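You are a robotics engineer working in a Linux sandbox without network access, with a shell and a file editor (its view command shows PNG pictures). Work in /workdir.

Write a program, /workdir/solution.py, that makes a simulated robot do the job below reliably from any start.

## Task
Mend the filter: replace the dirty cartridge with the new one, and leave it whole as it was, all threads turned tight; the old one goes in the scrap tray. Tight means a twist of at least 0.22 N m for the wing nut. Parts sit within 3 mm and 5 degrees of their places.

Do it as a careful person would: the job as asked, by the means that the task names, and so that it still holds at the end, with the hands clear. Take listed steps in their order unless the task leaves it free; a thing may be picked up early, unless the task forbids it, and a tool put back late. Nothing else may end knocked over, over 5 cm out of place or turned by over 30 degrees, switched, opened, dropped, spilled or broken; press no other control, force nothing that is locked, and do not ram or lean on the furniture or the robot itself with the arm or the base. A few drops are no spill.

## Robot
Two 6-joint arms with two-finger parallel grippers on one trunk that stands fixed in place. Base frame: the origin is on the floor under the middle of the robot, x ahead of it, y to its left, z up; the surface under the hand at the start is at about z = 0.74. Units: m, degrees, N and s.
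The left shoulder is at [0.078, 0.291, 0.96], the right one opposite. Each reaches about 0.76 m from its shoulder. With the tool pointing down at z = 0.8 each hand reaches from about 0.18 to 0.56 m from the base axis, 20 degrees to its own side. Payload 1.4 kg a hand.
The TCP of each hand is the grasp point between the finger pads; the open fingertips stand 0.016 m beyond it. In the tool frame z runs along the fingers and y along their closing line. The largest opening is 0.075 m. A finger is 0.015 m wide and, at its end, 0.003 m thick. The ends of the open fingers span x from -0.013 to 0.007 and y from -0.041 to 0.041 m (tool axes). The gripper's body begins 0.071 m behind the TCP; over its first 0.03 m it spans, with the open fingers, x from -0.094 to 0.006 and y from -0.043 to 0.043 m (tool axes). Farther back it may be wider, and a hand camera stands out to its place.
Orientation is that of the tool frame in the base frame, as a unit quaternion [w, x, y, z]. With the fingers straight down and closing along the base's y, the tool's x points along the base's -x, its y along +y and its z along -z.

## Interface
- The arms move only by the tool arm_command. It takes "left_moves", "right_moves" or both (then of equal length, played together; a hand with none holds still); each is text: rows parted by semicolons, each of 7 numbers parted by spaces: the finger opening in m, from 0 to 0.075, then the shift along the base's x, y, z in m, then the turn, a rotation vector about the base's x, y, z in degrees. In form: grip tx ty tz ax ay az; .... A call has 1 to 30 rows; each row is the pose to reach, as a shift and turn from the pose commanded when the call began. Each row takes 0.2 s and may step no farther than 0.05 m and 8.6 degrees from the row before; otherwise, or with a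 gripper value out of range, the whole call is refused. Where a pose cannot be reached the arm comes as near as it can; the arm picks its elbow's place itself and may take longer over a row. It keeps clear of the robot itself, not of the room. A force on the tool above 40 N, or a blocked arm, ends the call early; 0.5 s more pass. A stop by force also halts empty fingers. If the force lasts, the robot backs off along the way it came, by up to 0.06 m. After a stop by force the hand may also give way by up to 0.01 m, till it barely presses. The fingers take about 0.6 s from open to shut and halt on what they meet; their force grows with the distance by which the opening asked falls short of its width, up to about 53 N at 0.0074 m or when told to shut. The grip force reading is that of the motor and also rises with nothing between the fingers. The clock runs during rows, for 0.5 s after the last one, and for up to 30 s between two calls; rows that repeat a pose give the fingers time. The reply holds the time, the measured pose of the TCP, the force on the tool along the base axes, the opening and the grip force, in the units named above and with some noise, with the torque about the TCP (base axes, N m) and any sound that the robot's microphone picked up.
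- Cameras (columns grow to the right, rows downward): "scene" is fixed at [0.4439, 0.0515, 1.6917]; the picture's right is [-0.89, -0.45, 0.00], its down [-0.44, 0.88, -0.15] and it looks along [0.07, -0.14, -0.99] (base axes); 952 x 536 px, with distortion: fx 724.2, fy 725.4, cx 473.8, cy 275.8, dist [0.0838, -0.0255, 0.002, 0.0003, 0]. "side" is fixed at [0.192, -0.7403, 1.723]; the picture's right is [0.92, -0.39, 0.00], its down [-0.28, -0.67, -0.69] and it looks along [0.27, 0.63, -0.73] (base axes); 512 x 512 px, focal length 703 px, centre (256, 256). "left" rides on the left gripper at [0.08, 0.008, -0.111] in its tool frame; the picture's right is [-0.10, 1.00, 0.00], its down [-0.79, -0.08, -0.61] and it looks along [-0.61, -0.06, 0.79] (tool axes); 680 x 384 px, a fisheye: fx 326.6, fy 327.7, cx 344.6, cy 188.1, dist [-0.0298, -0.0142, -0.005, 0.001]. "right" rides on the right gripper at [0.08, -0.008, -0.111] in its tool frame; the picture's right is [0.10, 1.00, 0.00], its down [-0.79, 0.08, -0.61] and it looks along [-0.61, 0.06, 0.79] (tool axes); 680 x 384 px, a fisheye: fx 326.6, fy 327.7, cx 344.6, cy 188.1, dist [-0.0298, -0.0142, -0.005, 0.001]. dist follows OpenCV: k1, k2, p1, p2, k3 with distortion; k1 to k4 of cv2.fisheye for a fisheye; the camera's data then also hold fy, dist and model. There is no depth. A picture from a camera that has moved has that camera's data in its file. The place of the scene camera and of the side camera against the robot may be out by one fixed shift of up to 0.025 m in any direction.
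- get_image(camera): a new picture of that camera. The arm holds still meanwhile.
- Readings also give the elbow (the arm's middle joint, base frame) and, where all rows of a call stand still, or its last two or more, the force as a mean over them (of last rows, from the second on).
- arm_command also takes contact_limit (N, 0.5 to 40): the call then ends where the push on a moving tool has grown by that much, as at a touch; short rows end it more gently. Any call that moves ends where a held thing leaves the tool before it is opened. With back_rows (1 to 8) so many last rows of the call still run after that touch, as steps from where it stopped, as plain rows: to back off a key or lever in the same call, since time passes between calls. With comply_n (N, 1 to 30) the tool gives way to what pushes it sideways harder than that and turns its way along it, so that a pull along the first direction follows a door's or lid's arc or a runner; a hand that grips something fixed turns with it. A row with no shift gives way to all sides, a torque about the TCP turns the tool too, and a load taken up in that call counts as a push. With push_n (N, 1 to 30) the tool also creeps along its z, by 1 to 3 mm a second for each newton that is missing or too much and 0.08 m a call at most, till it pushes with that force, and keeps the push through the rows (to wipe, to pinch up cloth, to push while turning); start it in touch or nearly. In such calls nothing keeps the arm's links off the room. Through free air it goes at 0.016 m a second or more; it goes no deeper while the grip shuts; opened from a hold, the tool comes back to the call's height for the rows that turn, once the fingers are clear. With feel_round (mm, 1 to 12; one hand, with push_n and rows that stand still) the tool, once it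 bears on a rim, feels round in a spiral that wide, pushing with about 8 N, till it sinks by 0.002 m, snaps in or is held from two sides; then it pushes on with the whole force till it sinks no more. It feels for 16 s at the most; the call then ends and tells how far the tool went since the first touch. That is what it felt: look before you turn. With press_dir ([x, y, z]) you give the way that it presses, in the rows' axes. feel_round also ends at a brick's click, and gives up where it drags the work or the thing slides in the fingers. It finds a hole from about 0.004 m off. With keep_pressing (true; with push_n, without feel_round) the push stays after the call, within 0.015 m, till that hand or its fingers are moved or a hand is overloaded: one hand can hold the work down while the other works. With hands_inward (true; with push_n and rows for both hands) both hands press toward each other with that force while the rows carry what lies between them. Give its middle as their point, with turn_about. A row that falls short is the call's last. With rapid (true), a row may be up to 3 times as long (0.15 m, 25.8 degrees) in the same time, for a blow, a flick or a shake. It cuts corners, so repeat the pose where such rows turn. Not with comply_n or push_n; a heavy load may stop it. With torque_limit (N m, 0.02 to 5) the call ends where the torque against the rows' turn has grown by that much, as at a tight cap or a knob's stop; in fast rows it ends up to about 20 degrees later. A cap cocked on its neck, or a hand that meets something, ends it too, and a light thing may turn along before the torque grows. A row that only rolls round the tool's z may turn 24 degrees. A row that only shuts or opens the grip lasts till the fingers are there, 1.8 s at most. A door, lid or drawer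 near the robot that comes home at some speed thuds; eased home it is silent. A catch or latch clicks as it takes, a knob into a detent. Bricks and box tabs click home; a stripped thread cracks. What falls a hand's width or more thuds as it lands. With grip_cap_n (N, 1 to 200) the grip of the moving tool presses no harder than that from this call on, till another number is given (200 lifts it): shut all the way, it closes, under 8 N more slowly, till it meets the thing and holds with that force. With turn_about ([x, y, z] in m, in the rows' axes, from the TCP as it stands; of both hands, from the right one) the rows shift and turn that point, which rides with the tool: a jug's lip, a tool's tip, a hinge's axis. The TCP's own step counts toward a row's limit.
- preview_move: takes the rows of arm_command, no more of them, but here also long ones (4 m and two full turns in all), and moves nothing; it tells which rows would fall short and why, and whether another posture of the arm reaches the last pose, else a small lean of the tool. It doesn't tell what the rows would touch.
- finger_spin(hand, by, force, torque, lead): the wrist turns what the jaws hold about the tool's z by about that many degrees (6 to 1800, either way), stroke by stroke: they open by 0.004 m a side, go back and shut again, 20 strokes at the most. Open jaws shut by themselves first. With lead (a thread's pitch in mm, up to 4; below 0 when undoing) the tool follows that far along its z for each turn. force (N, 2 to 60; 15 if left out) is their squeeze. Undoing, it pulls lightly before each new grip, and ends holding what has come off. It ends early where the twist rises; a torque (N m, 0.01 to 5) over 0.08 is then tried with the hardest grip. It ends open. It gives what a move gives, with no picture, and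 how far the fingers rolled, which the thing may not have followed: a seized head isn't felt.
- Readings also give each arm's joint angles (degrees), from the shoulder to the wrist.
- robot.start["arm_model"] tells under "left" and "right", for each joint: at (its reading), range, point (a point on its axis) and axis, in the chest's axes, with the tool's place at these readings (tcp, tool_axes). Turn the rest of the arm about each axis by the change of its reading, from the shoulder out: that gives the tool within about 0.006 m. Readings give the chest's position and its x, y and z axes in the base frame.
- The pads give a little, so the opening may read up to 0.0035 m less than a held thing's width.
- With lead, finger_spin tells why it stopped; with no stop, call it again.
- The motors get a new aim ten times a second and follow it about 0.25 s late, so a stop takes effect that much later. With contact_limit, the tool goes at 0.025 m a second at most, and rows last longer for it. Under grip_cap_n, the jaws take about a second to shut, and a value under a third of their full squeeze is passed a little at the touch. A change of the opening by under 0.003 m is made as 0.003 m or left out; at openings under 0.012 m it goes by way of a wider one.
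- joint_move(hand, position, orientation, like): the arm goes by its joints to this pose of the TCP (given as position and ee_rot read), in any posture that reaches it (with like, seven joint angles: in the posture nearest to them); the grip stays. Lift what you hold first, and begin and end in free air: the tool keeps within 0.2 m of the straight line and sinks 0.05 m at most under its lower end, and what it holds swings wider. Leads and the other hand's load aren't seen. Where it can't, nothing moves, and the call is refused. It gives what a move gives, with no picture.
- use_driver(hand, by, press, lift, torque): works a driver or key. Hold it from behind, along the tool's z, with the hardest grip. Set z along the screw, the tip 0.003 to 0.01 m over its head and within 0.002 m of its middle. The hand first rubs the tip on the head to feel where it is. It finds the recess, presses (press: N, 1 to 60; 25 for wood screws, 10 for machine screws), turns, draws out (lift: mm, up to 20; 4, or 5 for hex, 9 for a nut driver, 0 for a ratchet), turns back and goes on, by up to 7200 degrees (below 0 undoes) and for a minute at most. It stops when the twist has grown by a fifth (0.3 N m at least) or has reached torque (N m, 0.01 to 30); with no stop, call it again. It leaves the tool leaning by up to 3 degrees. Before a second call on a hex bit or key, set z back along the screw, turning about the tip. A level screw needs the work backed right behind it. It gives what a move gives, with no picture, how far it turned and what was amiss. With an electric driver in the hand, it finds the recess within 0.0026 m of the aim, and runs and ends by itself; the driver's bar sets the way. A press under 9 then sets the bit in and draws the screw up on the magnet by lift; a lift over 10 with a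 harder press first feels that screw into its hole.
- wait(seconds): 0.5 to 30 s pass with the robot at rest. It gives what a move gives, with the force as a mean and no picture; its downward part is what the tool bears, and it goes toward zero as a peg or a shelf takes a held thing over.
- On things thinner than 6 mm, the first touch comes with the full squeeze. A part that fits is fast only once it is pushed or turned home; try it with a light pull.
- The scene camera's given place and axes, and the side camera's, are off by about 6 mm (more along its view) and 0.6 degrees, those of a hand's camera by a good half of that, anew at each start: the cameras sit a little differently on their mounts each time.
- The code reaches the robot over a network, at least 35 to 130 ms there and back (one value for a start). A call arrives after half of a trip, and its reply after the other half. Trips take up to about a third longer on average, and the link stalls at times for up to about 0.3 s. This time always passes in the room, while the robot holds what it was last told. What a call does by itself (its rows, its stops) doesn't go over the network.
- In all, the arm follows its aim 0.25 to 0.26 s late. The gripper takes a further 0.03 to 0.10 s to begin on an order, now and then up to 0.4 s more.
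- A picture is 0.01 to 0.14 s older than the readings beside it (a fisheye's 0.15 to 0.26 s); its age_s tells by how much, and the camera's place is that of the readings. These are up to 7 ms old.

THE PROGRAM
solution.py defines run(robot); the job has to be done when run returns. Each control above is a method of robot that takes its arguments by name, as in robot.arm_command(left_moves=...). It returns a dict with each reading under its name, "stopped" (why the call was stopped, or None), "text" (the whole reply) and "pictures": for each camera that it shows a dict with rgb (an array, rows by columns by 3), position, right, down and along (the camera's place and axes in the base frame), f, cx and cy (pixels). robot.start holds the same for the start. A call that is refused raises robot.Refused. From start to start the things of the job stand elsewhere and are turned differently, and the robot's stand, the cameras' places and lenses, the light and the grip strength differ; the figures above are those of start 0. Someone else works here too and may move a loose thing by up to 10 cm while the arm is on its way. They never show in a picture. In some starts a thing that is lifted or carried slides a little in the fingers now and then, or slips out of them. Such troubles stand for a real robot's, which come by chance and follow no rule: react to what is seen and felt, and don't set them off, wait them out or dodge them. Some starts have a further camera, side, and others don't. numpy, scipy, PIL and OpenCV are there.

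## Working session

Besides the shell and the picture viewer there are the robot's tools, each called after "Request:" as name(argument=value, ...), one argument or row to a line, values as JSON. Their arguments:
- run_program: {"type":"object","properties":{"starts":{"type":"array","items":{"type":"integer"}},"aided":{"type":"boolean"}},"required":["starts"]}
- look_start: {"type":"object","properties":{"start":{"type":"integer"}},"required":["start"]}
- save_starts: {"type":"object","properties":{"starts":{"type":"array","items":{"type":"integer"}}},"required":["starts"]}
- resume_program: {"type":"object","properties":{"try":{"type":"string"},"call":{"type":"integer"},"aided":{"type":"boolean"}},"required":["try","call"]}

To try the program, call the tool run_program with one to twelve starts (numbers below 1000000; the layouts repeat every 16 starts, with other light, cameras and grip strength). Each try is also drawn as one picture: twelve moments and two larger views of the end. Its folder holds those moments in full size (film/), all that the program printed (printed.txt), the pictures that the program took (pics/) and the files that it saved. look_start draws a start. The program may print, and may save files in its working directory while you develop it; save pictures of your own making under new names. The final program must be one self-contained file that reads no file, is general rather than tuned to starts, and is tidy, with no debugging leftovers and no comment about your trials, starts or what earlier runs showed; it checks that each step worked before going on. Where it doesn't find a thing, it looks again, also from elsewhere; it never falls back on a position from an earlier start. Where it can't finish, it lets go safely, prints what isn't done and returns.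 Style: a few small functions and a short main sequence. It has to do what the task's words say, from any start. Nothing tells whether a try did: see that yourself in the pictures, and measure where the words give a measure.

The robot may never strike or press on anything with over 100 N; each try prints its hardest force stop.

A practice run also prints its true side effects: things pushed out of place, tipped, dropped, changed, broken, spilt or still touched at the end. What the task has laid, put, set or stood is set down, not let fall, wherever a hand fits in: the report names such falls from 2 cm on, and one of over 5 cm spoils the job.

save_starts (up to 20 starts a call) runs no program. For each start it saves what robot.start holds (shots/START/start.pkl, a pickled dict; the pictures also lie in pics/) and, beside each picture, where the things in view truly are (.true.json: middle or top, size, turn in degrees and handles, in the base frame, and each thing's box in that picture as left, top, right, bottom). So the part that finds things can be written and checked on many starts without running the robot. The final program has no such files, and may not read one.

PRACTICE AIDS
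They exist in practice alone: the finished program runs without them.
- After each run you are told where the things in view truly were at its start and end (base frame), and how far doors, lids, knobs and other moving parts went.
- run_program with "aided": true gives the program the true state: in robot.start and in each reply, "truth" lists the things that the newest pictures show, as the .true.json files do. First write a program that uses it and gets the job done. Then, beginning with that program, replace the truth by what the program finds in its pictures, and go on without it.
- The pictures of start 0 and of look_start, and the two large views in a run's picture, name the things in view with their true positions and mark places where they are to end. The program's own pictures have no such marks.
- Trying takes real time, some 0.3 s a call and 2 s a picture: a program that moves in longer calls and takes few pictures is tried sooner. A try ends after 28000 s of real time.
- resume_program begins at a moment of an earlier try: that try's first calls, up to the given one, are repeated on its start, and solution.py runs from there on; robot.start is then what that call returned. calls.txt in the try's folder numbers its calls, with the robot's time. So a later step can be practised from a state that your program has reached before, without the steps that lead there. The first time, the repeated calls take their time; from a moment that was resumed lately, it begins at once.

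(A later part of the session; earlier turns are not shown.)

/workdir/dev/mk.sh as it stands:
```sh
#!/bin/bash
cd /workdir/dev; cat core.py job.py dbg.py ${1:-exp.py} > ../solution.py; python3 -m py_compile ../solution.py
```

```bash
cd /workdir/dev; sed -n 290,418p job.py; cat dbg.py; ./mk.sh; echo built
```

```text
        found, sure = spot(hand.look(), part, place, 0.16)
        if 0.65 < sure <= 1:
            middle = part.middle(found)
            with contextlib.suppress(Trouble):
                stand_off(hand, middle, 0.165)
                found, sure = spot(hand.look(), part, middle, 0.08)
        if sure > 1:
            part.at, part.astray = found, False
            return
    raise Trouble(f"the {part.name} is not to be seen")


def find_spare(hand, part):
    """Find a part that already stands on the table, and no longer count it as clutter."""
    locate(hand, part)
    points = part.table.clutter.data
    part.table.clutter = KDTree(points[np.linalg.norm(points - part.middle()[:2], axis=1) > 0.055])


def find_tray(hand, table):
    for _ in tour(hand, np.zeros(3) if table.tray is None else table.tray[:3, 3], 0.24):
        if (tray := spot_tray(hand.look())) is not None:
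            table.tray = tray
            return tray
    raise Trouble("the scrap tray is not to be seen")


def overviews(robot, hands):
    """Pictures of the table with both arms out of the way: from the fixed cameras, then from the hands."""
    for hand in hands:
        park(hand)
    for camera in ("scene", "scene", "side"):
        if camera in robot.start["pictures"]:
            yield View(robot.get_image(camera=camera)["pictures"][camera])
    for hand in hands:
        for place in ((0.5, 0.1, 0), (0.5, -0.1, 0)):
            stand_off(hand, apply(hand.frame(hand.error), place) * [1, 1, 0], 0.27)
            yield View(robot.get_image(camera=hand.side)["pictures"][hand.side])
        park(hand)


def survey(robot, hands, table):
    """Find the filter, and note what else is on the table."""
    for view in overviews(robot, hands):
        if (site := find_plate(view)) is not None:
            break
    else:
        raise Trouble("the filter is not to be seen")
    for hand in hands:
        hand.site = site
    view.pose = inv(site) @ view.pose
    busy, points = view.from_above("busy", 0, (-0.1, 0), 0.45)
    busy &= apply(site, points)[..., 0] > STAND_FACE + 0.04
    table.clutter = KDTree(points[ndimage.binary_opening(busy, iterations=2), :2])
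    table.tray = spot_tray(view)


def calibrate(hand, landmarks):
    """Learn the hand's errors from several views of the filter."""
    park(hand.other)
    least = 15 if hand.side == "left" else 27
    views = [(0.21, 0, 0), (0.17, 0, 9), (0.18, -35, 3), (0.18, 35, 3), (0.16, 0, 9)]
    for attempt in range(3):
        for i, (height, turn, more) in enumerate(views):
            stand_off(hand, (0, 0, 0.03), height + 0.015 * attempt, turn, least + more)
            view = hand.look(landmarks, first=i == 0)
        if view.support > 0.3:
            return
        hand.forget()
    raise Trouble(f"the {hand.side} hand's camera does not make out the filter")


# ---------------------------------------------------------------- handling

def holding(hand, excess=0.004):
    return -0.004 < hand.reading("opening") - hand.span < excess


def held(hand, part):
    return hand.where() @ part.in_hand


def check_hold(hand, part):
    """See how the part lies in the fingers now."""
    if not holding(hand):
        raise Trouble(f"the {part.name} is not in the fingers")
    view, tool, solids = hand.look(), hand.where(), placed(part.in_hand, part.solids)
    slid = [raised(tool, dz) @ pose((dx, 0, 0), (0, tilt, 0))
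            for dz in np.arange(-0.012, 0.004, 0.003) for dx in (-0.002, 0, 0.002) for tilt in (-0.2, 0, 0.2)]
    firm, loose = (np.diag(np.square([0.0012, 0.0007, 0.002, 0.02, tilt, 0.03])) for tilt in (0.03, 0.08))
    found, share = match(view, solids, [tool], lambda _: firm)
    other, better = match(view, solids, slid, lambda _: loose)
    if better > max(1.2 * share, 0.9 * part.least):
        found, share = other, better
    if share > 0.7 * part.least:
        part.in_hand = inv(tool) @ found @ part.in_hand


def upright_grips(hand, part):
    """Groups of tool poses that hold a part which stands on its foot, or aslant one which stands on its head.

    A winged part is held by its wings' tips, or failing that across its hub.
    """
    def group(width, turn, holds):
        yaws = hand.heading(foot[:3, 3]) + np.array([0, 30, -30, 60, -60, 90, -90])
        if part.winged:
            yaws = sorted(yaw_of(foot) + turn + np.array([0, 180]), key=lambda yaw: -np.cos(np.radians(yaw - yaws[0])))
        return width, [foot @ upright((0, 0, 0), yaw - yaw_of(foot)) @ hold for yaw in yaws for hold in holds]

    foot = part.at if standing(part.at) else part.at @ tipped(part.height / 2, 180)
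    usual = ([grasp(part.hold, part.pitch + more) for more in (0, 8, 16)] if standing(part.at)
             else [grasp(part.waist, 50, 0.012)])
    groups = [group(part.width, 0, holds) for holds in (usual, [grasp(part.hold, pitch) for pitch in (12, -5, -22)])]
    if part.winged:
        groups.append(group(part.thickness, 90, [grasp(0.005, pitch, 0.013) for pitch in (22, 40, 5, -15, -35, 58)]))
    return groups


def lying_grips(part, at):
    """Groups of tool poses that hold a fallen part.

    First those aslant, which a quarter turn of the wrist rights; then plain ones; then by its ends and near its foot.
    The lower the part, the nearer to the fingertips' lowest corner it is taken.
    """
    def group(width, height, depth, ways, rolls=(0, 0.25, -0.25)):
        point = apply(at, (0, 0, height))
        return width, [upright(point, along + yaw) @ pose(turn=(roll, 0, 0)) @ grasp(0, pitch, depth)
                       @ pose((-low * max(pitch, 0) / 120, 0, 0)) for roll in rolls for yaw, pitch in ways]



# ---- development harness (not part of the final program)
import pickle, time, traceback, os, sys, builtins, zlib
np.set_printoptions(precision=1,suppress=True,linewidth=220)
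DBG=dict(n=0,log=[],matches=[],resume=None,t0=time.time(),drops=[],short=[],part=None,way=0,go_on=False)
LOG=open('log.txt','w')
def print(*a,**k):
    builtins.print(*a,file=LOG,flush=True)
    if str(a[0]).startswith(('Trying','Stopped','DROP','Traceback')): DBG['short'].append(' '.join(map(str,a))[:70].replace('Trying again: ',''))
TRUE={'new cartridge':'new cartridge','spring':'filter spring','cover':'finned filter cover','wing nut':'wing nut','dirty cartridge':'dirty cartridge'}
def overlay(view,solids,z=2):
    o=cv2.resize(np.clip(view.rgb*1.25,0,255).astype(np.uint8),None,fx=z,fy=z,interpolation=cv2.INTER_CUBIC)
    for c,col,sg in solids:
        if not in_sight(c,sg): continue
        _,uv,n=view.outline(c); d,ok=view.edges(col,sg,uv,n,2)
        for u,dd,k in zip(uv,d,ok):
            if abs(u).max()<2000: cv2.circle(o,tuple(np.round((u+.5)*z-.5).astype(int)),0,((0,255,0) if abs(dd)<0.8 else (255,255,0)) if k else (0,160,255),1)
    return o
def snap(view,solids=(),tag=''):
    cv2.imwrite(f"d{DBG['robot'].n:04d}_{tag}.jpg",overlay(view,placed(inv(view.pose),solids))[...,::-1],[1,85])
def keep(view,tag,**kw):
    pic=dict(view.picture); pic['rgb']=cv2.imencode('.png',pic['rgb'])[1]
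    DBG['log'].append(dict(tag=tag,pic=pic,pose=view.pose.copy(),n=DBG['robot'].n,truth=dict(DBG['robot'].truth),seen=dict(DBG['robot'].seen),**kw))
_vi=View.__init__
def _vinit(self,picture):
    _vi(self,picture); self.picture=picture; DBG['view']=self
View.__init__=_vinit
class Proxy:
    def __init__(s,robot,n=0): s.r=robot; s.start=robot.start; s.Refused=robot.Refused; s.n=n; s.truth={}; s.seen={}; s.take(robot.start)
    def take(s,r):
        for t in r.get('truth',[]) or []: s.truth[t['name']]=t; s.seen[t['name']]=s.n
    def __getattr__(s,name):
        def call(**kw):
            s.n+=1
            try: r=getattr(s.r,name)(**kw)
            except s.Refused as e: print('     #',s.n,name,'REFUSED',e); raise
            s.take(r)
            extra=[l for l in r['text'].split('\n') if not l.startswith(('left_','right_','left joints','right joints','chest','clock','taken','truth'))]
            extra=[l for l in extra if not l.startswith('stops so far')]
            if extra: print('     #',s.n,name,str(extra)[:170 if name!='preview_move' else 400])
            return r
        return call
    def t(s,name):
        t=s.truth.get(TRUE.get(name,name))
        return t and ((np.array(t['centre'])-origin())*1000).round(0).tolist()+[t['yaw'],t['tilt']]
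def origin():
    t=DBG['robot'].truth.get('scrap')
    DBG.setdefault('origin',np.array(t['top'])+[-0.05,0.23,-0.004] if t else None)
    return DBG['origin'] if DBG['origin'] is not None else np.array([0.5,0.05,0.74])
def tell(h): return f"open {h.reading('opening')*1000:.1f} F{h.reading('wrist_force')} Tz {h.reading('torque')[2]:.2f}"
def NOTE(tag,part,at,extra='',pic=True):
    robot=DBG['robot']; view=DBG['view']; t=robot.truth.get(TRUE[part.name]); err=''
    if t:
        err=f"true {robot.t(part.name)}" + ('' if robot.seen[TRUE[part.name]]>=robot.n-1 else '(old)')
        if at is not None: err+=f" err {(apply(at,[0,0,part.height/2])+origin()-t['centre'])*1000}"
    where='None' if at is None else f"{at[:3,3]*1000} yaw {yaw_of(at):.0f} tilt {np.degrees(np.arccos(np.clip(at[2,2],-1,1))):.1f}"
    print(f'  [{robot.n}]',tag,part.name,where,'share',sorted(round(float(m[1]),2) for m in DBG['matches'])[::-1][:4],f'marks {getattr(view,"support",0):.2f}',err,extra)
    if pic:
        snap(view,BASE+(placed(at,part.solids) if at is not None else []),f'{tag}_{part.name.split()[0]}'); keep(view,tag,name=part.name,at=at,before=part.at.copy())
    DBG['matches']=[]
def wrap(name,after,before=None):
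    f=globals()[name]
    def g(*a,**k):
        b=before and before(*a,**k)
        r=f(*a,**k); after(r,b,*a,**k); return r
    globals()[name]=g
wrap('match',lambda r,b,*a: DBG['matches'].append(r))
wrap('spot',lambda r,b,view,part,*a: NOTE('spot',part,r[0] if r[1]>0.65 else None,'' if r[1]>1 else 'UNSURE',pic=r[1]>0.65 or DBG['robot'].n%3==0))
wrap('check_hold',lambda r,b,hand,part: NOTE('hold',part,hand.where()@part.in_hand,f"moved {gap(b,part.in_hand)*[1000,1000,1000,57.3,57.3,57.3]} {tell(hand)}"),lambda hand,part: part.in_hand.copy())
_see=see_nut
def see_nut(hand,nut):
    DBG['n']+=1
    try: _see(hand,nut)
    finally: NOTE('nut',nut,nut.at,pic=DBG['n']%8==1 or DBG['matches'][-1][1]<0.3)
wrap('stroke',lambda r,b,hand,nut,way,lead=0,**k: (lead or r[1]) and print('     stroke',way,'lead',lead,r[0],r[1][:60],tell(hand)))
wrap('spot_tray',lambda r,b,*a: (print(f"  [{DBG['robot'].n}] tray",None if r is None else (r[:3,3]*1000,round(yaw_of(r))),DBG['robot'].t('scrap tray')),snap(DBG['view'],[],'tray'),keep(DBG['view'],'tray',at=r)))
wrap('let_go',lambda r,b,hand,part: print(f"  [{DBG['robot'].n}] let go {part.name} at",part.at[:3,3]*1000,f"tilt {np.degrees(np.arccos(np.clip(part.at[2,2],-1,1))):.1f}"))
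def _ch(r,b,hand,part,groups,*a,**k):
    w,m=r; print(f"  [{DBG['robot'].n}] chose",[(g,i) for g,(_,ps) in enumerate(groups) for i,p in enumerate(ps) if p is m],"at",m[:3,3]*1000,f"y-h {(yaw_of(m)-hand.heading(m[:3,3])+180)%360-180:.0f} pitch {np.degrees(np.arcsin(-m[2,0])):.0f} roll {np.degrees(np.arcsin(m[2,1])):.0f} w {w*1000:.0f} room {room(hand,part,apply(m,gripper(min(w+SLACK,OPEN)))).min()*1000:.0f}")
_follow=Hand.follow
def _dfollow(self,stops):
    e=[]
    for s in stops:
        _follow(self,[s]); e.append(gap(s,self.where())[:3]*1000)
    DBG.setdefault('res',[]).extend(e)
    if self.grip==0 and len(stops)>1: print('     via',[(s[:3,3]*1000).round().astype(int).tolist() for s in stops],'dz',np.array(e)[:,2])
Hand.follow=_dfollow
wrap('choose',_ch)
def _cal(r,b,hand,l): print('  calibrated',np.degrees(hand.error[:6]),hand.error[6:9]*1000,np.degrees(hand.error[9:12]),hand.error[12:15]*1000,np.degrees(hand.error[15:]),round(DBG['view'].support,2)); snap(DBG['view'],l,'cal')
wrap('calibrate',_cal)
wrap('survey',lambda r,b,robot,hands,table,*a: keep(DBG['view'],'overview') or print('  site',hands[0].site[:3,3]*1000,round(yaw_of(hands[0].site),1),[(p.name,(bare_places(hands[0],p)[0,:2]*1000).round().tolist()) for p in table.parts]))
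# practice drops: DBG['drops'] = [(part name, path length after the pick), ...]
def _picked(r,b,hand,part): DBG['part']=part; DBG['way']=0
wrap('take',_picked)
_send=Hand.send
def _dsend(self,path,**o):
    p=DBG['part']; d=next((d for d in DBG['drops'] if p is not None and d[0]==p.name and d[1]==DBG['step']),None)
    if d and p.in_hand is not None and self.grip==0:
        pts=[self.chain(q)[0][:3,3] for q in [self.aim]+list(path)]
        for k in range(len(path)):
            DBG['way']+=np.linalg.norm(pts[k+1]-pts[k])
            at=self.frame(self.error)@self.chain(path[k]+self.error[:6])[0]@p.in_hand
            if d[2](DBG['way'],at) and k<26:
                DBG['drops'].remove(d); start=self.chain(self.aim)[0]; path=(list(path)+[path[-1]]*2)[:k+3]
                rows=[gap(start,self.chain(q)[0])*[1,1,1,*np.degrees([1,1,1])] for q in path]
                text=";".join(" ".join(f"{v:.5f}" for v in (0 if i<=k else min(self.span+0.008,OPEN),*row)) for i,row in enumerate(rows))
                self.note(self.robot.arm_command(**{f"{self.side}_moves":text})); self.aim=path[-1]
                print('DROP',p.name,(at[:3,3]*1000).round()); DBG['way']=0; self.grip=0
                _send(self,[self.aim]*3)
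                return "the held thing left the tool"
    return _send(self,path,**o)
Hand.send=_dsend
_plan=plan; _run=run
def plan(robot,left,right):
    steps=_plan(robot,left,right)
    parts={a.name:a for s in steps for a in s if isinstance(a,Part)}; DBG['parts']=parts; DBG['hands']=left,right
    first=0; table=parts['cover'].table
    if DBG['resume']:
        first,robot.n,hs,ps,DBG['origin'],table.clutter,table.tray=pickle.load(open(DBG['resume'],'rb'))
        for h,d in zip((left,right),hs): h.__dict__.update(d)
        for k,d in ps.items():
            if isinstance(d,dict): parts[k].__dict__.update(d)
            else: parts[k].at,parts[k].in_hand,parts[k].home=d
    def save(i,name):
        pickle.dump((i,robot.n,[{k:v for k,v in h.__dict__.items() if k not in('robot','other')} for h in (left,right)],{k:{a:v for a,v in p.__dict__.items() if a in ('at','in_hand')} for k,p in parts.items()},origin(),table.clutter,table.tray),open(name,'wb'))
    DBG['save']=save
    def staged(i,task,step):
        def go(*a):
            print(f"STEP {i} {task} call {robot.n} t {time.time()-DBG['t0']:.0f}"); DBG['step']=i
            save(i,f'ck{i}.pkl')
            try: return step(*a)
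            except Trouble as t:
                if not DBG['go_on'] or i not in (4,5,6,7): raise
                print('Stopped (going on)',t)
        return go
    return [(task,staged(i,task,step),*a) for i,(task,step,*a) in enumerate(steps)][first:DBG.get('last')]
_locate=locate
def locate(hand,part):
    if DBG['short']: DBG['save'](DBG['step'],f"ckc{DBG['robot'].n}.pkl")
    return _locate(hand,part)
def run(robot):
    DBG["robot"]=Proxy(robot)
    if DBG['resume']: DBG['robot'].start=pickle.load(open(os.path.dirname(DBG['resume'])+'/start.pkl','rb'))
    pickle.dump(DBG['robot'].start,open('start.pkl','wb'))
    DBG['rng']=np.random.default_rng(zlib.crc32(DBG['robot'].start['pictures']['scene']['rgb'].tobytes()))
    DBG.get('setup',lambda:0)()
    try: _run(DBG["robot"])
    except Exception: print(traceback.format_exc())
    finally: pickle.dump(DBG['log'],open('log.pkl','wb'))
    if DBG.get('res'): print('trail',np.percentile(DBG['res'],[0,5,50,95,100],axis=0).T.round(1).tolist())
    print('END',DBG['robot'].n,f"t {time.time()-DBG['t0']:.0f}")
    builtins.print(len(DBG['short']),'notes; last:',DBG['short'][-1:], 'END',DBG['robot'].n,f"t {time.time()-DBG['t0']:.0f}")
built
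```

```bash
cd /workdir/dev; cat core.py
```

```text
"""Replace the filter's cartridge.

An overview finds the filter. Each hand then learns its own errors by fitting the filter's outline in its camera, and
works in the filter's frame: the origin lies on the table under the stud, and x points away from the robot. Every part
is looked for before it is gripped, looked at in the fingers, and looked for again once it has been let go.
"""
import contextlib
import itertools

import cv2
import numpy as np
from scipy import ndimage
from scipy.spatial import ConvexHull, KDTree
from scipy.spatial.transform import Rotation

inv = np.linalg.inv
MM = 0.001
TABLE_Z = 0.74
OPEN = 0.075                           # widest opening of the fingers
CELL = 0.002                           # grain of a plan view
UP = np.array([0, 0, 1])


class Trouble(Exception):
    """A step did not work."""


# ---------------------------------------------------------------- poses

def pose(position=(0, 0, 0), turn=(0, 0, 0)):
    """4x4 pose from a position and a rotation vector (radians) or matrix."""
    m = np.eye(4)
    turn = np.array(turn, float)
    m[:3, :3] = cv2.Rodrigues(turn)[0] if turn.ndim == 1 else turn
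    m[:3, 3] = position
    return m


def nudge(x):
    return pose(x[:3], x[3:6])


def turn_of(m):
    return Rotation.from_matrix(m[:3, :3]).as_rotvec()


def gap(a, b):
    """Shift and turn that take pose a to pose b."""
    return np.r_[b[:3, 3] - a[:3, 3], turn_of(b @ inv(a))]


def shifted(m, d):
    """Pose m moved by a shift and turned about its own origin."""
    return pose(m[:3, 3] + d[:3], pose(turn=d[3:])[:3, :3] @ m[:3, :3])


def apply(m, points):
    return np.asarray(points) @ m[:3, :3].T + m[:3, 3]


def upright(position, yaw=0.0):
    return pose(position, (0, 0, np.radians(yaw)))


def raised(m, distance, up=UP):
    return pose(distance * up) @ m


def tipped(height, angle):
    """A turn by this angle about the y axis at this height."""
    return pose((0, 0, height), (0, np.radians(angle), 0)) @ pose((0, 0, -height))


def grasp(height, pitch, depth=0.003):
    """Tool pose, leaning by pitch, that holds an upright axis at this height, so far beyond the TCP."""
    return pose((0, 0, height), (0, np.radians(180 - pitch), 0)) @ pose((0.0035 - depth / 6, 0, -depth))


def yaw_of(m):
    """Yaw of a part or a tool, by its y axis."""
    return np.degrees(np.arctan2(-m[0, 1], m[1, 1]))


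# ---------------------------------------------------------------- shapes
# A shape is a list of convex solids: (corners, colour, sign). The sign is 1 where the colour
# lies inside the outline, -1 where it lies outside, and 0 where no edge may be seen.

def lathe(profile, centre=(0, 0), n=40):
    """Corners of a round body from (radius, height) pairs in mm."""
    a = np.arange(n) * 2 * np.pi / n
    return MM * np.vstack([np.c_[centre[0] + r * np.cos(a), centre[1] + r * np.sin(a), np.full(n, z)]
                           for r, z in profile])


def prism(corners, z0, z1):
    """Corners of a prism that is symmetric in x and y, from one quadrant in mm."""
    return MM * np.array([[a * x, b * y, z] for x, y in corners
                          for a in (-1, 1) for b in (-1, 1) for z in (z0, z1)])


def placed(m, solids):
    return [(apply(m, corners), colour, sign) for corners, colour, sign in solids]


def both_ends(height, marks):
    return marks + placed(tipped(MM * height / 2, 180), marks)


def in_sight(corners, sign):
    """False for a flat mark, given in the camera's frame, that faces away, or that is blank and seen aslant."""
    normal = np.cross(corners[1] - corners[0], corners[2] - corners[1])
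    depth = corners @ normal / np.linalg.norm(normal)
    return np.ptp(depth) > 1e-6 or depth[0] < -(0.15 if sign else 0.6) * np.linalg.norm(corners[0])


def gripper(opening):
    """Points on the fingers, the body and the camera, and along the camera's line of sight."""
    blades = [(x, s * (opening / 2 + np.interp(z, [-0.071, -0.012, 0.017], [0.012, 0.008, 0.003])), z)
              for s in (-1, 1) for z in np.linspace(0.017, -0.071, 11) for x in np.linspace(z - 0.021, 0.007, 5)]
    body = [(x, y, -0.071) for x in np.linspace(-0.094, 0.006, 5) for y in np.linspace(-0.043, 0.043, 5)]
    camera = [(0.1 * k, y * k, -0.1 * k) for k in (0.4, 0.6, 0.8, 1) for y in (-0.03, 0, 0.03)]
    return np.array(blades + body + camera)


def fingers(opening):
    tip = MM * np.array([[6.4, 0, 16.8], [-4.2, 0, 16.8], [6.4, 2.8, 16.8], [-4.2, 2.8, 16.8],
                         [-13.1, 0, 8], [6.9, 0.6, -12], [-29.2, 0.6, -12], [6.9, 7.5, -12]])
    return [((tip + [0, opening / 2, 0]) * [1, s, 1], "grey", -1) for s in (-1, 1)]


BASE = ([(prism([(50.3, 84.1)], 0, 6.2), "blue", 1),
         (prism([(41.1, 21.9), (18.7, 57.6), (12.5, 61.8)], 6.2, 21.7), "blue", -1)]
        + [(lathe([(8.3, 6.2), (8.3, 7.4), (6.1, 11.6)], (a * 39, b * 72), 16), "blue", -1)
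           for a in (-1, 1) for b in (-1, 1)]
        + [(lathe([(4.5, 28.3), (4.5, 33.7)], (0, b * 50.2), 16), "red", 1) for b in (-1, 1)])
COVER = [(lathe([(32.1, 0), (32.1, 54), (30.1, 63.2), (26.7, 67.2)]), "red", 1),
         (lathe([(12.6, 67.2), (12.6, 80.8)]), "red", 1)]
BORE = [(lathe([(12.3, 44.2)]), "grey", -1)]
CARTRIDGE = ([(lathe([(22.5, 4), (22.5, 40)]), "yellow", 1)]
             + both_ends(44, BORE + [(lathe([(23.5, 40.2)]), "yellow", -1)]))
DIRTY = [(lathe([(23.3, 0), (23.3, 44)]), "dark", 1)] + both_ends(44, BORE)
SPRING = ([(lathe([(11.6, 0), (11.8, 17.8)]), "steel", 1), (lathe([(4.3, 17.6)]), "steel", 1),
           (lathe([(8, 17.8)]), "steel", 0), (lathe([(8.7, 0.5)])[::-1], "steel", 1)]
          + both_ends(17.8, [(lathe([(11.8, 17.8)]), "steel", 1)]))
WING = [(8, 2.8), (16.6, 5.7), (19.8, 16.1), (18, 19.4), (12.2, 20), (7.8, 12.1)]
NUT = ([(lathe([(9.1, 0), (7.2, 12.1)], n=24), "yellow", 1), (lathe([(4.3, 12.1)], n=24), "grey", -1)]
       + [(MM * np.array([[x, s * y, z] for y, z in WING for x in (-1.8, 1.8)]), "yellow", 1) for s in (-1, 1)])


# ---------------------------------------------------------------- pictures

def blur(image, sigma):
    return cv2.GaussianBlur(image, (0, 0), sigma)


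class View:
    """One picture with its lens, its pose and its colour channels."""
    LEAST = {"blue": 0.08, "red": 0.11, "yellow": 0.11, "orange": 0.27, "dark": 0.1}

    def __init__(self, picture):
        axes = np.array([picture["right"], picture["down"], picture["along"]]).T
        self.pose = pose(picture["position"], Rotation.from_matrix(axes).as_matrix())
        self.focal = np.array([picture["f"], picture.get("fy", picture["f"])])
        self.centre = np.array([picture["cx"], picture["cy"]])
        self.fisheye = picture.get("model") == "fisheye"
        self.dist = np.array(picture.get("dist", np.zeros(5)), float)
        rgb = picture["rgb"].astype(np.float32)
        total = rgb.sum(2) + 1
        plain = (total > 150) & (rgb.max(2) < 245) & (np.ptp(rgb, axis=2) < 0.09 * total)
        if plain.sum() > 1000:
            rgb *= 110 / np.median(total[plain]) / np.median(rgb[plain] / total[plain, None], axis=0)
        self.rgb, self.total = rgb, blur(rgb.sum(2), 1) + 15
        r, g, b = np.moveaxis(rgb, -1, 0)
        warm, sunny = np.maximum(r - g, 0), np.maximum(g - b, 0)
        self.channel = {"blue": np.maximum(b - r, 0), "red": np.maximum(warm - sunny, 0),
                        "yellow": np.maximum(sunny - 0.5 * warm, 0), "orange": np.minimum(warm, 3 * sunny),
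                        "dark": np.maximum(95 - rgb.max(2), 0), "grey": rgb.mean(2), "steel": rgb}
        self.mask = {colour: blur(self.channel[colour], 0.8) > least * self.total
                     for colour, least in {**self.LEAST, "dark": 0.3}.items()}
        contrast = np.sqrt(blur(np.sum((blur(rgb, 0.8) - blur(rgb, 2)) ** 2, 2), 2))
        coloured = np.any([self.mask[colour] for colour in ("blue", "red", "yellow", "orange")], axis=0)
        self.mask["busy"] = contrast > 0.016 * blur(self.total, 4)
        self.mask["steel"] = self.mask["busy"] & (blur(coloured.astype(np.float32), 4) < 0.06)

    def lens(self, points):
        """Pixels of points given in the camera's frame."""
        x, y, z = np.moveaxis(points, -1, 0)
        k = self.dist
        if self.fisheye:
            r = np.hypot(x, y) + 1e-12
            t = np.arctan2(r, z)
            gain = t * np.polyval([k[3], k[2], k[1], k[0], 1], t * t) / r
            u, v = x * gain, y * gain
        else:
            x, y = x / z, y / z
            r2 = np.minimum(x * x + y * y, 1.5)
            gain = np.polyval([k[4], k[1], k[0], 1], r2)
            u = x * gain + 2 * k[2] * x * y + k[3] * (r2 + 2 * x * x)
            v = y * gain + k[2] * (r2 + 2 * y * y) + 2 * k[3] * x * y
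        return np.stack([u, v], -1) * self.focal + self.centre

    def outline(self, corners):
        """Points along a convex body's outline: blend of corners, pixel, outward normal."""
        middle = corners.mean(0) / np.linalg.norm(corners.mean(0))
        across = np.cross(middle, [0, 1, 0])
        flat = np.c_[corners @ across, corners @ np.cross(middle, across)]
        first = ConvexHull(flat / np.maximum(corners @ middle, 1e-3)[:, None]).vertices
        second = np.roll(first, -1)
        length = np.linalg.norm(self.lens(corners[first]) - self.lens(corners[second]), axis=1) + 1e-9
        start = np.r_[0, np.cumsum(length)]
        along = np.linspace(0, start[-1], int(np.clip(start[-1] / 2, 4, 600)) + 2)[1:-1]
        i = np.searchsorted(start, along) - 1
        first, second, t = first[i], second[i], ((along - start[i]) / length[i])[:, None]

        def blend(c, ahead=0.0):
            return self.lens(c[first] * (1 - t - ahead) + c[second] * (t + ahead))

        pixels = blend(corners)
        normal = (blend(corners, 0.01) - pixels)[:, ::-1] * [1, -1]
        normal /= np.linalg.norm(normal, axis=1)[:, None] + 1e-12
        return blend, pixels, normal * np.sign(np.sum(normal * (pixels - pixels.mean(0))))

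    def edges(self, colour, sign, pixels, normal, reach):
        """Distance along each normal to the colour's edge, and whether there is one."""
        reach = min(reach, 1 + 2 * sign) if colour == "steel" else reach
        steps = np.arange(-reach - 3, reach + 3.01, 0.5)
        where = (pixels[:, None] + steps[None, :, None] * normal[:, None]).astype(np.float32)
        value, total = (cv2.remap(image, where[..., 0], where[..., 1], cv2.INTER_LINEAR, borderValue=np.nan)
                        for image in (self.channel[colour], self.total))
        slope = np.nan_to_num(2 * ndimage.gaussian_filter1d(value, 2, axis=1, order=1))
        slope = np.linalg.norm(slope, axis=2) if colour == "steel" else -sign * slope
        row, k = np.arange(len(slope)), slope[:, 6:-6].argmax(1) + 6
        a, b, c = slope[row, k - 1], slope[row, k], slope[row, k + 1]
        found = (b > 2) & (b >= a) & (b >= c) & np.isfinite(total).all(1)
        if colour in self.LEAST:
            inner, outer = ((value / total)[row, k + s * sign] for s in (-6, 6))
            found &= (inner > self.LEAST[colour]) & (outer < 0.45 * inner)
        return steps[k] + 0.25 * (a - c) / np.minimum(a - 2 * b + c, -1e-6), found

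    def offset(self, solids, reach):
        """Shift in pixels that best lays the solids (camera frame) over their colours."""
        label = np.zeros(self.total.shape, np.uint8)
        colours = sorted({colour for _, colour, _ in solids})
        for corners, colour, sign in solids:
            area = np.round(self.outline(corners)[1]).astype(np.int32)
            cv2.fillPoly(label, [area], (colours.index(colour) + 1) * (sign > 0))
        score = sum(cv2.matchTemplate(np.pad(self.mask[colour] * np.float32(2) - 1, reach),
                                      (label == i + 1).astype(np.float32), cv2.TM_CCORR)
                    for i, colour in enumerate(colours))
        return np.array(np.unravel_index(score.argmax(), score.shape))[::-1] - reach

    def from_above(self, colour, height, centre, half):
        """A colour's mask laid on a level plane, and the place of each of its cells."""
        ticks = np.arange(-half, half, CELL)
        x, y = np.meshgrid(centre[0] + ticks, centre[1] + ticks)
        points = np.dstack([x, y, np.full_like(x, height)])
        u, v = np.moveaxis(self.lens(apply(inv(self.pose), points)).astype(np.float32), -1, 0)
        return cv2.remap(self.mask[colour].astype(np.float32), u, v, cv2.INTER_LINEAR) > 0.5, points

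    def patches(self, colour, height, centre, half):
        """Centre, long side, short side and yaw of the short side of each patch of a colour."""
        plan, points = self.from_above(colour, height, centre, half)
        label, count = ndimage.label(ndimage.binary_closing(plan, iterations=2))
        for i in range(1, count + 1):
            middle, (a, b), angle = cv2.minAreaRect(points[label == i][:, :2].astype(np.float32))
            yield np.array(middle), max(a, b), min(a, b), (angle + (90 if a > b else 0) + 90) % 180 - 90


def fit(view, model, cov, reaches, offset=(0, 0)):
    """Parameters, near zero within cov, that lay the outlines of model(x) on the picture's edges.

    Returns them with their covariance and the share of the outline that found its edge.
    """
    x, prior = np.zeros(len(cov)), inv(cov)
    for reach in reaches:
        varied = [model(x + 1e-5 * e) for e in np.eye(len(x))]
        slopes, misses, points, blank = [], [], 0, 1
        for i, (corners, colour, sign) in enumerate(model(x)):
            if not in_sight(corners, sign):
                continue
            blend, pixels, normal = view.outline(corners)
            miss, found = view.edges(colour, sign, pixels + offset, normal, reach)
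            if sign == 0:
                blank *= 1 - found.mean() / 2
                continue
            slope = np.array([np.sum((blend(v[i][0]) - pixels) * normal, 1) for v in varied]).T / 1e-5
            points += len(found)
            slopes.append(slope[found])
            misses.append((miss + normal @ offset)[found])
        slope, miss = np.vstack(slopes), np.concatenate(misses)
        weight = np.ones(len(miss))
        for _ in range(8):
            info = prior + slope.T @ (slope * weight[:, None]) / 2
            step = np.linalg.solve(info, slope.T @ (weight * miss) / 2 - prior @ x)
            weight = 1 / (1 + ((miss - slope @ step) / max(1, reach / 2)) ** 2) ** 2
        x, offset = x + step, (0, 0)
    return x, inv(info), blank * weight.sum() / points


def match(view, solids, guesses, leeway):
    """The pose near one of the guesses that fits the picture best, and the share of outline that agrees."""
    def promise(guess):
        miss, found = np.hstack([view.edges(colour, sign, *view.outline(corners)[1:], 5)
                                 for corners, colour, sign in placed(inv(view.pose) @ guess, solids)
                                 if sign and in_sight(corners, sign)])
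        return np.mean(found / (1 + (miss / 3) ** 2))

    def attempt(guess):
        seen = inv(view.pose) @ guess
        x, _, share = fit(view, lambda x: placed(seen @ nudge(x), solids), leeway(guess), (8, 4, 2, 2))
        return guess @ nudge(x), share

    return max(map(attempt, sorted(guesses, key=promise)[-6:]), key=lambda result: result[1])


def spread(*pairs):
    """Diagonal covariance from (standard deviation, count) pairs."""
    return np.diag(np.concatenate([np.full(n, s * s) for s, n in pairs]))


# ---------------------------------------------------------------- hands

class Hand:
    """An arm that learns, from its camera, where it truly is in the filter's frame.

    Its error has 18 numbers: joint offsets, the filter's place and the camera's seat.
    """

    def __init__(self, robot, side):
        self.robot, self.side, self.other = robot, side, None
        self.grip, self.span = OPEN, OPEN
        model, chest = robot.start["arm_model"][side], np.array(robot.start["chest position"])
        self.used = [i for i, (low, high) in enumerate(model["range"]) if high > low]
        self.zero, self.range = (np.radians(model[key])[self.used] for key in ("at", "range"))
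        self.points, self.axes = np.array(model["point"])[self.used] + chest, np.array(model["axis"])[self.used]
        self.axes /= np.linalg.norm(self.axes, axis=1)[:, None]
        self.tool = pose(chest + model["tcp"], Rotation.from_matrix(np.array(model["tool_axes"]).T).as_matrix())
        self.note(robot.start)
        self.aim = self.joints
        self.seat = inv(self.chain(self.joints)[0]) @ View(robot.start["pictures"][side]).pose
        self.site = pose((0, 0, TABLE_Z))
        self.forget()

    def forget(self):
        self.error = np.zeros(18)
        self.cov = spread((0.012, 3), (0.06, 1), (0.025, 2), (0.03, 3), (0.006, 2), (0.05, 1), (0.002, 3), (0.006, 3))

    def chain(self, joints):
        """Tool pose in the base frame at these joint angles, and its Jacobian."""
        m, points, axes = np.eye(4), [], []
        for point, axis, angle in zip(self.points, self.axes, joints - self.zero):
            points.append(apply(m, point))
            axes.append(m[:3, :3] @ axis)
            m = m @ pose(point, axis * angle) @ pose(-point)
        m = m @ self.tool
        return m, np.vstack([np.cross(axes, m[:3, 3] - points).T, np.transpose(axes)])

    def solve(self, target, joints, offsets=0, margin=-6):
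        """Joint angles, this many degrees within their ranges, for a tool pose in the base frame, and their miss.

        Where a joint runs out, the place is kept and the orientation gives way.
        """
        low, high = self.range[:, 0] + np.radians(margin), self.range[:, 1] - np.radians(margin)
        scale = np.array([1, 1, 1, 0.02, 0.02, 0.02])
        for _ in range(40):
            m, jacobian = self.chain(joints + offsets)
            miss, jacobian = gap(m, target), jacobian * scale[:, None]
            free = np.ones(6)
            for _ in range(2):
                step = np.linalg.solve((jacobian * free).T @ (jacobian * free) + 1e-6 * np.eye(6),
                                       (jacobian * free).T @ (miss * scale))
                free[(joints <= low) & (step < 0) | (joints >= high) & (step > 0)] = 0
            joints = np.clip(joints + step / max(1, np.abs(step).max() / 0.3), low, high)
            if np.abs(step).max() < 1e-4:
                break
        return joints, miss

    def note(self, reply):
        self.reply = reply
        w, *v = self.reading("ee_rot")
        self.joints = self.solve(pose(self.reading("position"), Rotation.from_quat([*v, w]).as_matrix()),
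                                 np.radians(self.reading("joint angles"))[self.used])[0]

    def reading(self, name):
        return np.array(self.reply[f"{self.side}_{name}"])

    def frame(self, error):
        """The base frame, seen from the filter's."""
        return nudge(error[6:12]) @ inv(self.site)

    def where(self, error=None):
        error = self.error if error is None else error
        return self.frame(error) @ self.chain(self.joints + error[:6])[0]

    def camera(self, error):
        return self.where(error) @ self.seat @ nudge(error[12:])

    def heading(self, position):
        """Yaw, in the filter's frame, from the shoulder to a place."""
        d = np.array(position[:2]) - apply(self.frame(self.error), self.points[0])[:2]
        return np.degrees(np.arctan2(d[1], d[0]))

    def seat_camera(self, view):
        """Find how far the camera sits from its nominal seat, by the fingertips in its picture."""
        across, along = np.linspace(-0.009, 0.009, 7), np.linspace(-0.018, 0.018, 7)
        tools = [view.pose @ inv(self.seat @ pose(d)) for d in itertools.product(across, across, along)]
        tool, _ = match(view, fingers(self.reading("opening")), tools, lambda _: spread((0.003, 6)))
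        self.error[12:15] = (inv(tool @ self.seat) @ view.pose)[:3, 3]

    def look(self, landmarks=BASE, first=False):
        """Take a picture, and learn from the landmarks and fingertips in it."""
        view = View(self.robot.get_image(camera=self.side)["pictures"][self.side])
        self.joints = self.solve(view.pose @ inv(self.seat), self.joints)[0]
        tips = fingers(self.reading("opening")) if self.grip and not first else []
        if first:
            self.seat_camera(view)

        def model(x):
            error = self.error + x
            return placed(inv(self.camera(error)), landmarks) + placed(inv(self.seat @ nudge(error[12:])), tips)

        cov = self.cov + spread((0.0012, 6), (0.0004, 3), (0, 9))
        offset = view.offset(model(np.zeros(18)), 90) if first else (0, 0)
        x, cov, view.support = fit(view, model, cov, (14, 10, 6, 4, 2, 2), offset)
        self.error, self.cov = self.error + x, cov
        view.pose = self.camera(self.error)
        return view

    def joints_for(self, target, joints):
        """Joint angles for a tool pose. The elbow stays bent: a stretched arm misjudges the force."""
        joints, miss = self.solve(inv(self.frame(self.error)) @ target, joints, self.error[:6], [1, 1, 20, 1, 1, 1])
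        if np.linalg.norm(miss[:3]) > 0.01:
            raise Trouble(f"the {self.side} hand does not reach {target[:3, 3].round(3)}")
        return joints

    def reaches(self, target):
        miss = self.solve(inv(self.frame(self.error)) @ target, self.zero, self.error[:6], [3, 3, 25, 6, 3, 3])[1]
        return np.abs(miss).max() < 0.001

    def rows(self, aims):
        """The argument of a move from the present aim through these joint aims."""
        start = self.chain(self.aim)[0]
        steps = [gap(start, self.chain(aim)[0]) for aim in aims]
        rows = [(self.grip, *d[:3], *np.degrees(d[3:])) for d in steps]
        return {f"{self.side}_moves": ";".join(" ".join(f"{v:.5f}" for v in row) for row in rows)}

    def clears_body(self, stops):
        aims = [self.joints_for(stop, self.zero) for stop in stops]
        return "robot's body" not in self.robot.preview_move(**self.rows(aims))["text"]

    def between(self, first, last):
        """Joint aims that lead from the first to the last in steps that a row can take."""
        d = gap(self.chain(first)[0], self.chain(last)[0])
        if np.linalg.norm(d[:3]) < 0.048 and np.linalg.norm(d[3:]) < np.radians(8.4):
            return [last]
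        return self.between(first, (first + last) / 2) + self.between((first + last) / 2, last)

    def send(self, path, **options):
        """Play a list of joint aims as rows; tells why they stopped early, if they did."""
        while path:
            path = [aim for pair in zip([self.aim] + path, path) for aim in self.between(*pair)]
            aims, path = path[:30], path[30:]
            self.note(self.robot.arm_command(**self.rows(aims), **options))
            why = self.reply["stopped"] or ""
            cut = why or f"{self.side} hand out of reach" in self.reply["text"]
            self.aim = self.joints if cut else aims[-1]
            short = np.linalg.norm(gap(self.chain(aims[-1])[0], self.chain(self.joints)[0])[:3])
            if why or short > (0.012 if cut else 0.05):
                return why or f"the {self.side} hand fell short"
        return ""

    def move(self, target, angle=6.0, **options):
        start, joints = self.where(), self.joints
        d = gap(start, target)
        n = int(np.ceil(max(np.linalg.norm(d[:3]) / 0.025, np.degrees(np.linalg.norm(d[3:])) / angle, 1)))
        path = [joints := self.joints_for(shifted(start, d * k / n), joints) for k in range(1, n + 1)]
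        return self.send(path + path[-1:], **options)

    def follow(self, stops):
        """Go through free air from stop to stop, and learn by how much the arm trails its aim."""
        for stop in stops:
            if np.linalg.norm(gap(self.where(), stop)) > 0.005:
                if why := self.move(stop):
                    raise Trouble(why)
                self.aim = self.aim + 0.4 * (self.joints - self.aim)
                if gap(self.where(), stop)[2] > 0.007:
                    self.steer(stop)

    def steer(self, target):
        """A short move that also makes up for what friction and sag have left."""
        return self.send([self.aim + 0.8 * (self.joints_for(target, self.joints) - self.joints)] * 2)

    def settle(self, target, within=0.0015):
        self.move(target)
        for _ in range(3):
            if np.linalg.norm(gap(self.where(), target)[:3]) > within:
                self.steer(target)

    def lift(self, height):
        start = self.where()
        for dz in np.arange(0.008, height + 0.008, 0.008):
            if self.steer(raised(start, dz)):
                break

    def lower(self, target, guided=0.0, up=UP):
        """Sink to the target, unsteered over the last `guided` of the way, and tell how much of it is left.

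        It ends early where something bears the hand.
        """
        def left():
            return gap(target, self.where())[:3] @ up

        self.move(raised(target, max(left() - 0.006, 0), up))
        stalled = 0
        while stalled < 0.006 and (way := left()) > 0.0007:
            step = min(np.clip(abs(way - guided) / 3, 0.002, 0.005), way + 0.0005)
            if self.steer(raised(target, way - step, up) if way > guided else raised(self.where(), -step, up)):
                break
            stalled = stalled + step if way - left() < 0.2 * step else 0
        return left()

    def set_grip(self, opening, **options):
        self.grip = min(opening, OPEN)
        self.send([self.aim] * 2, **options)
```

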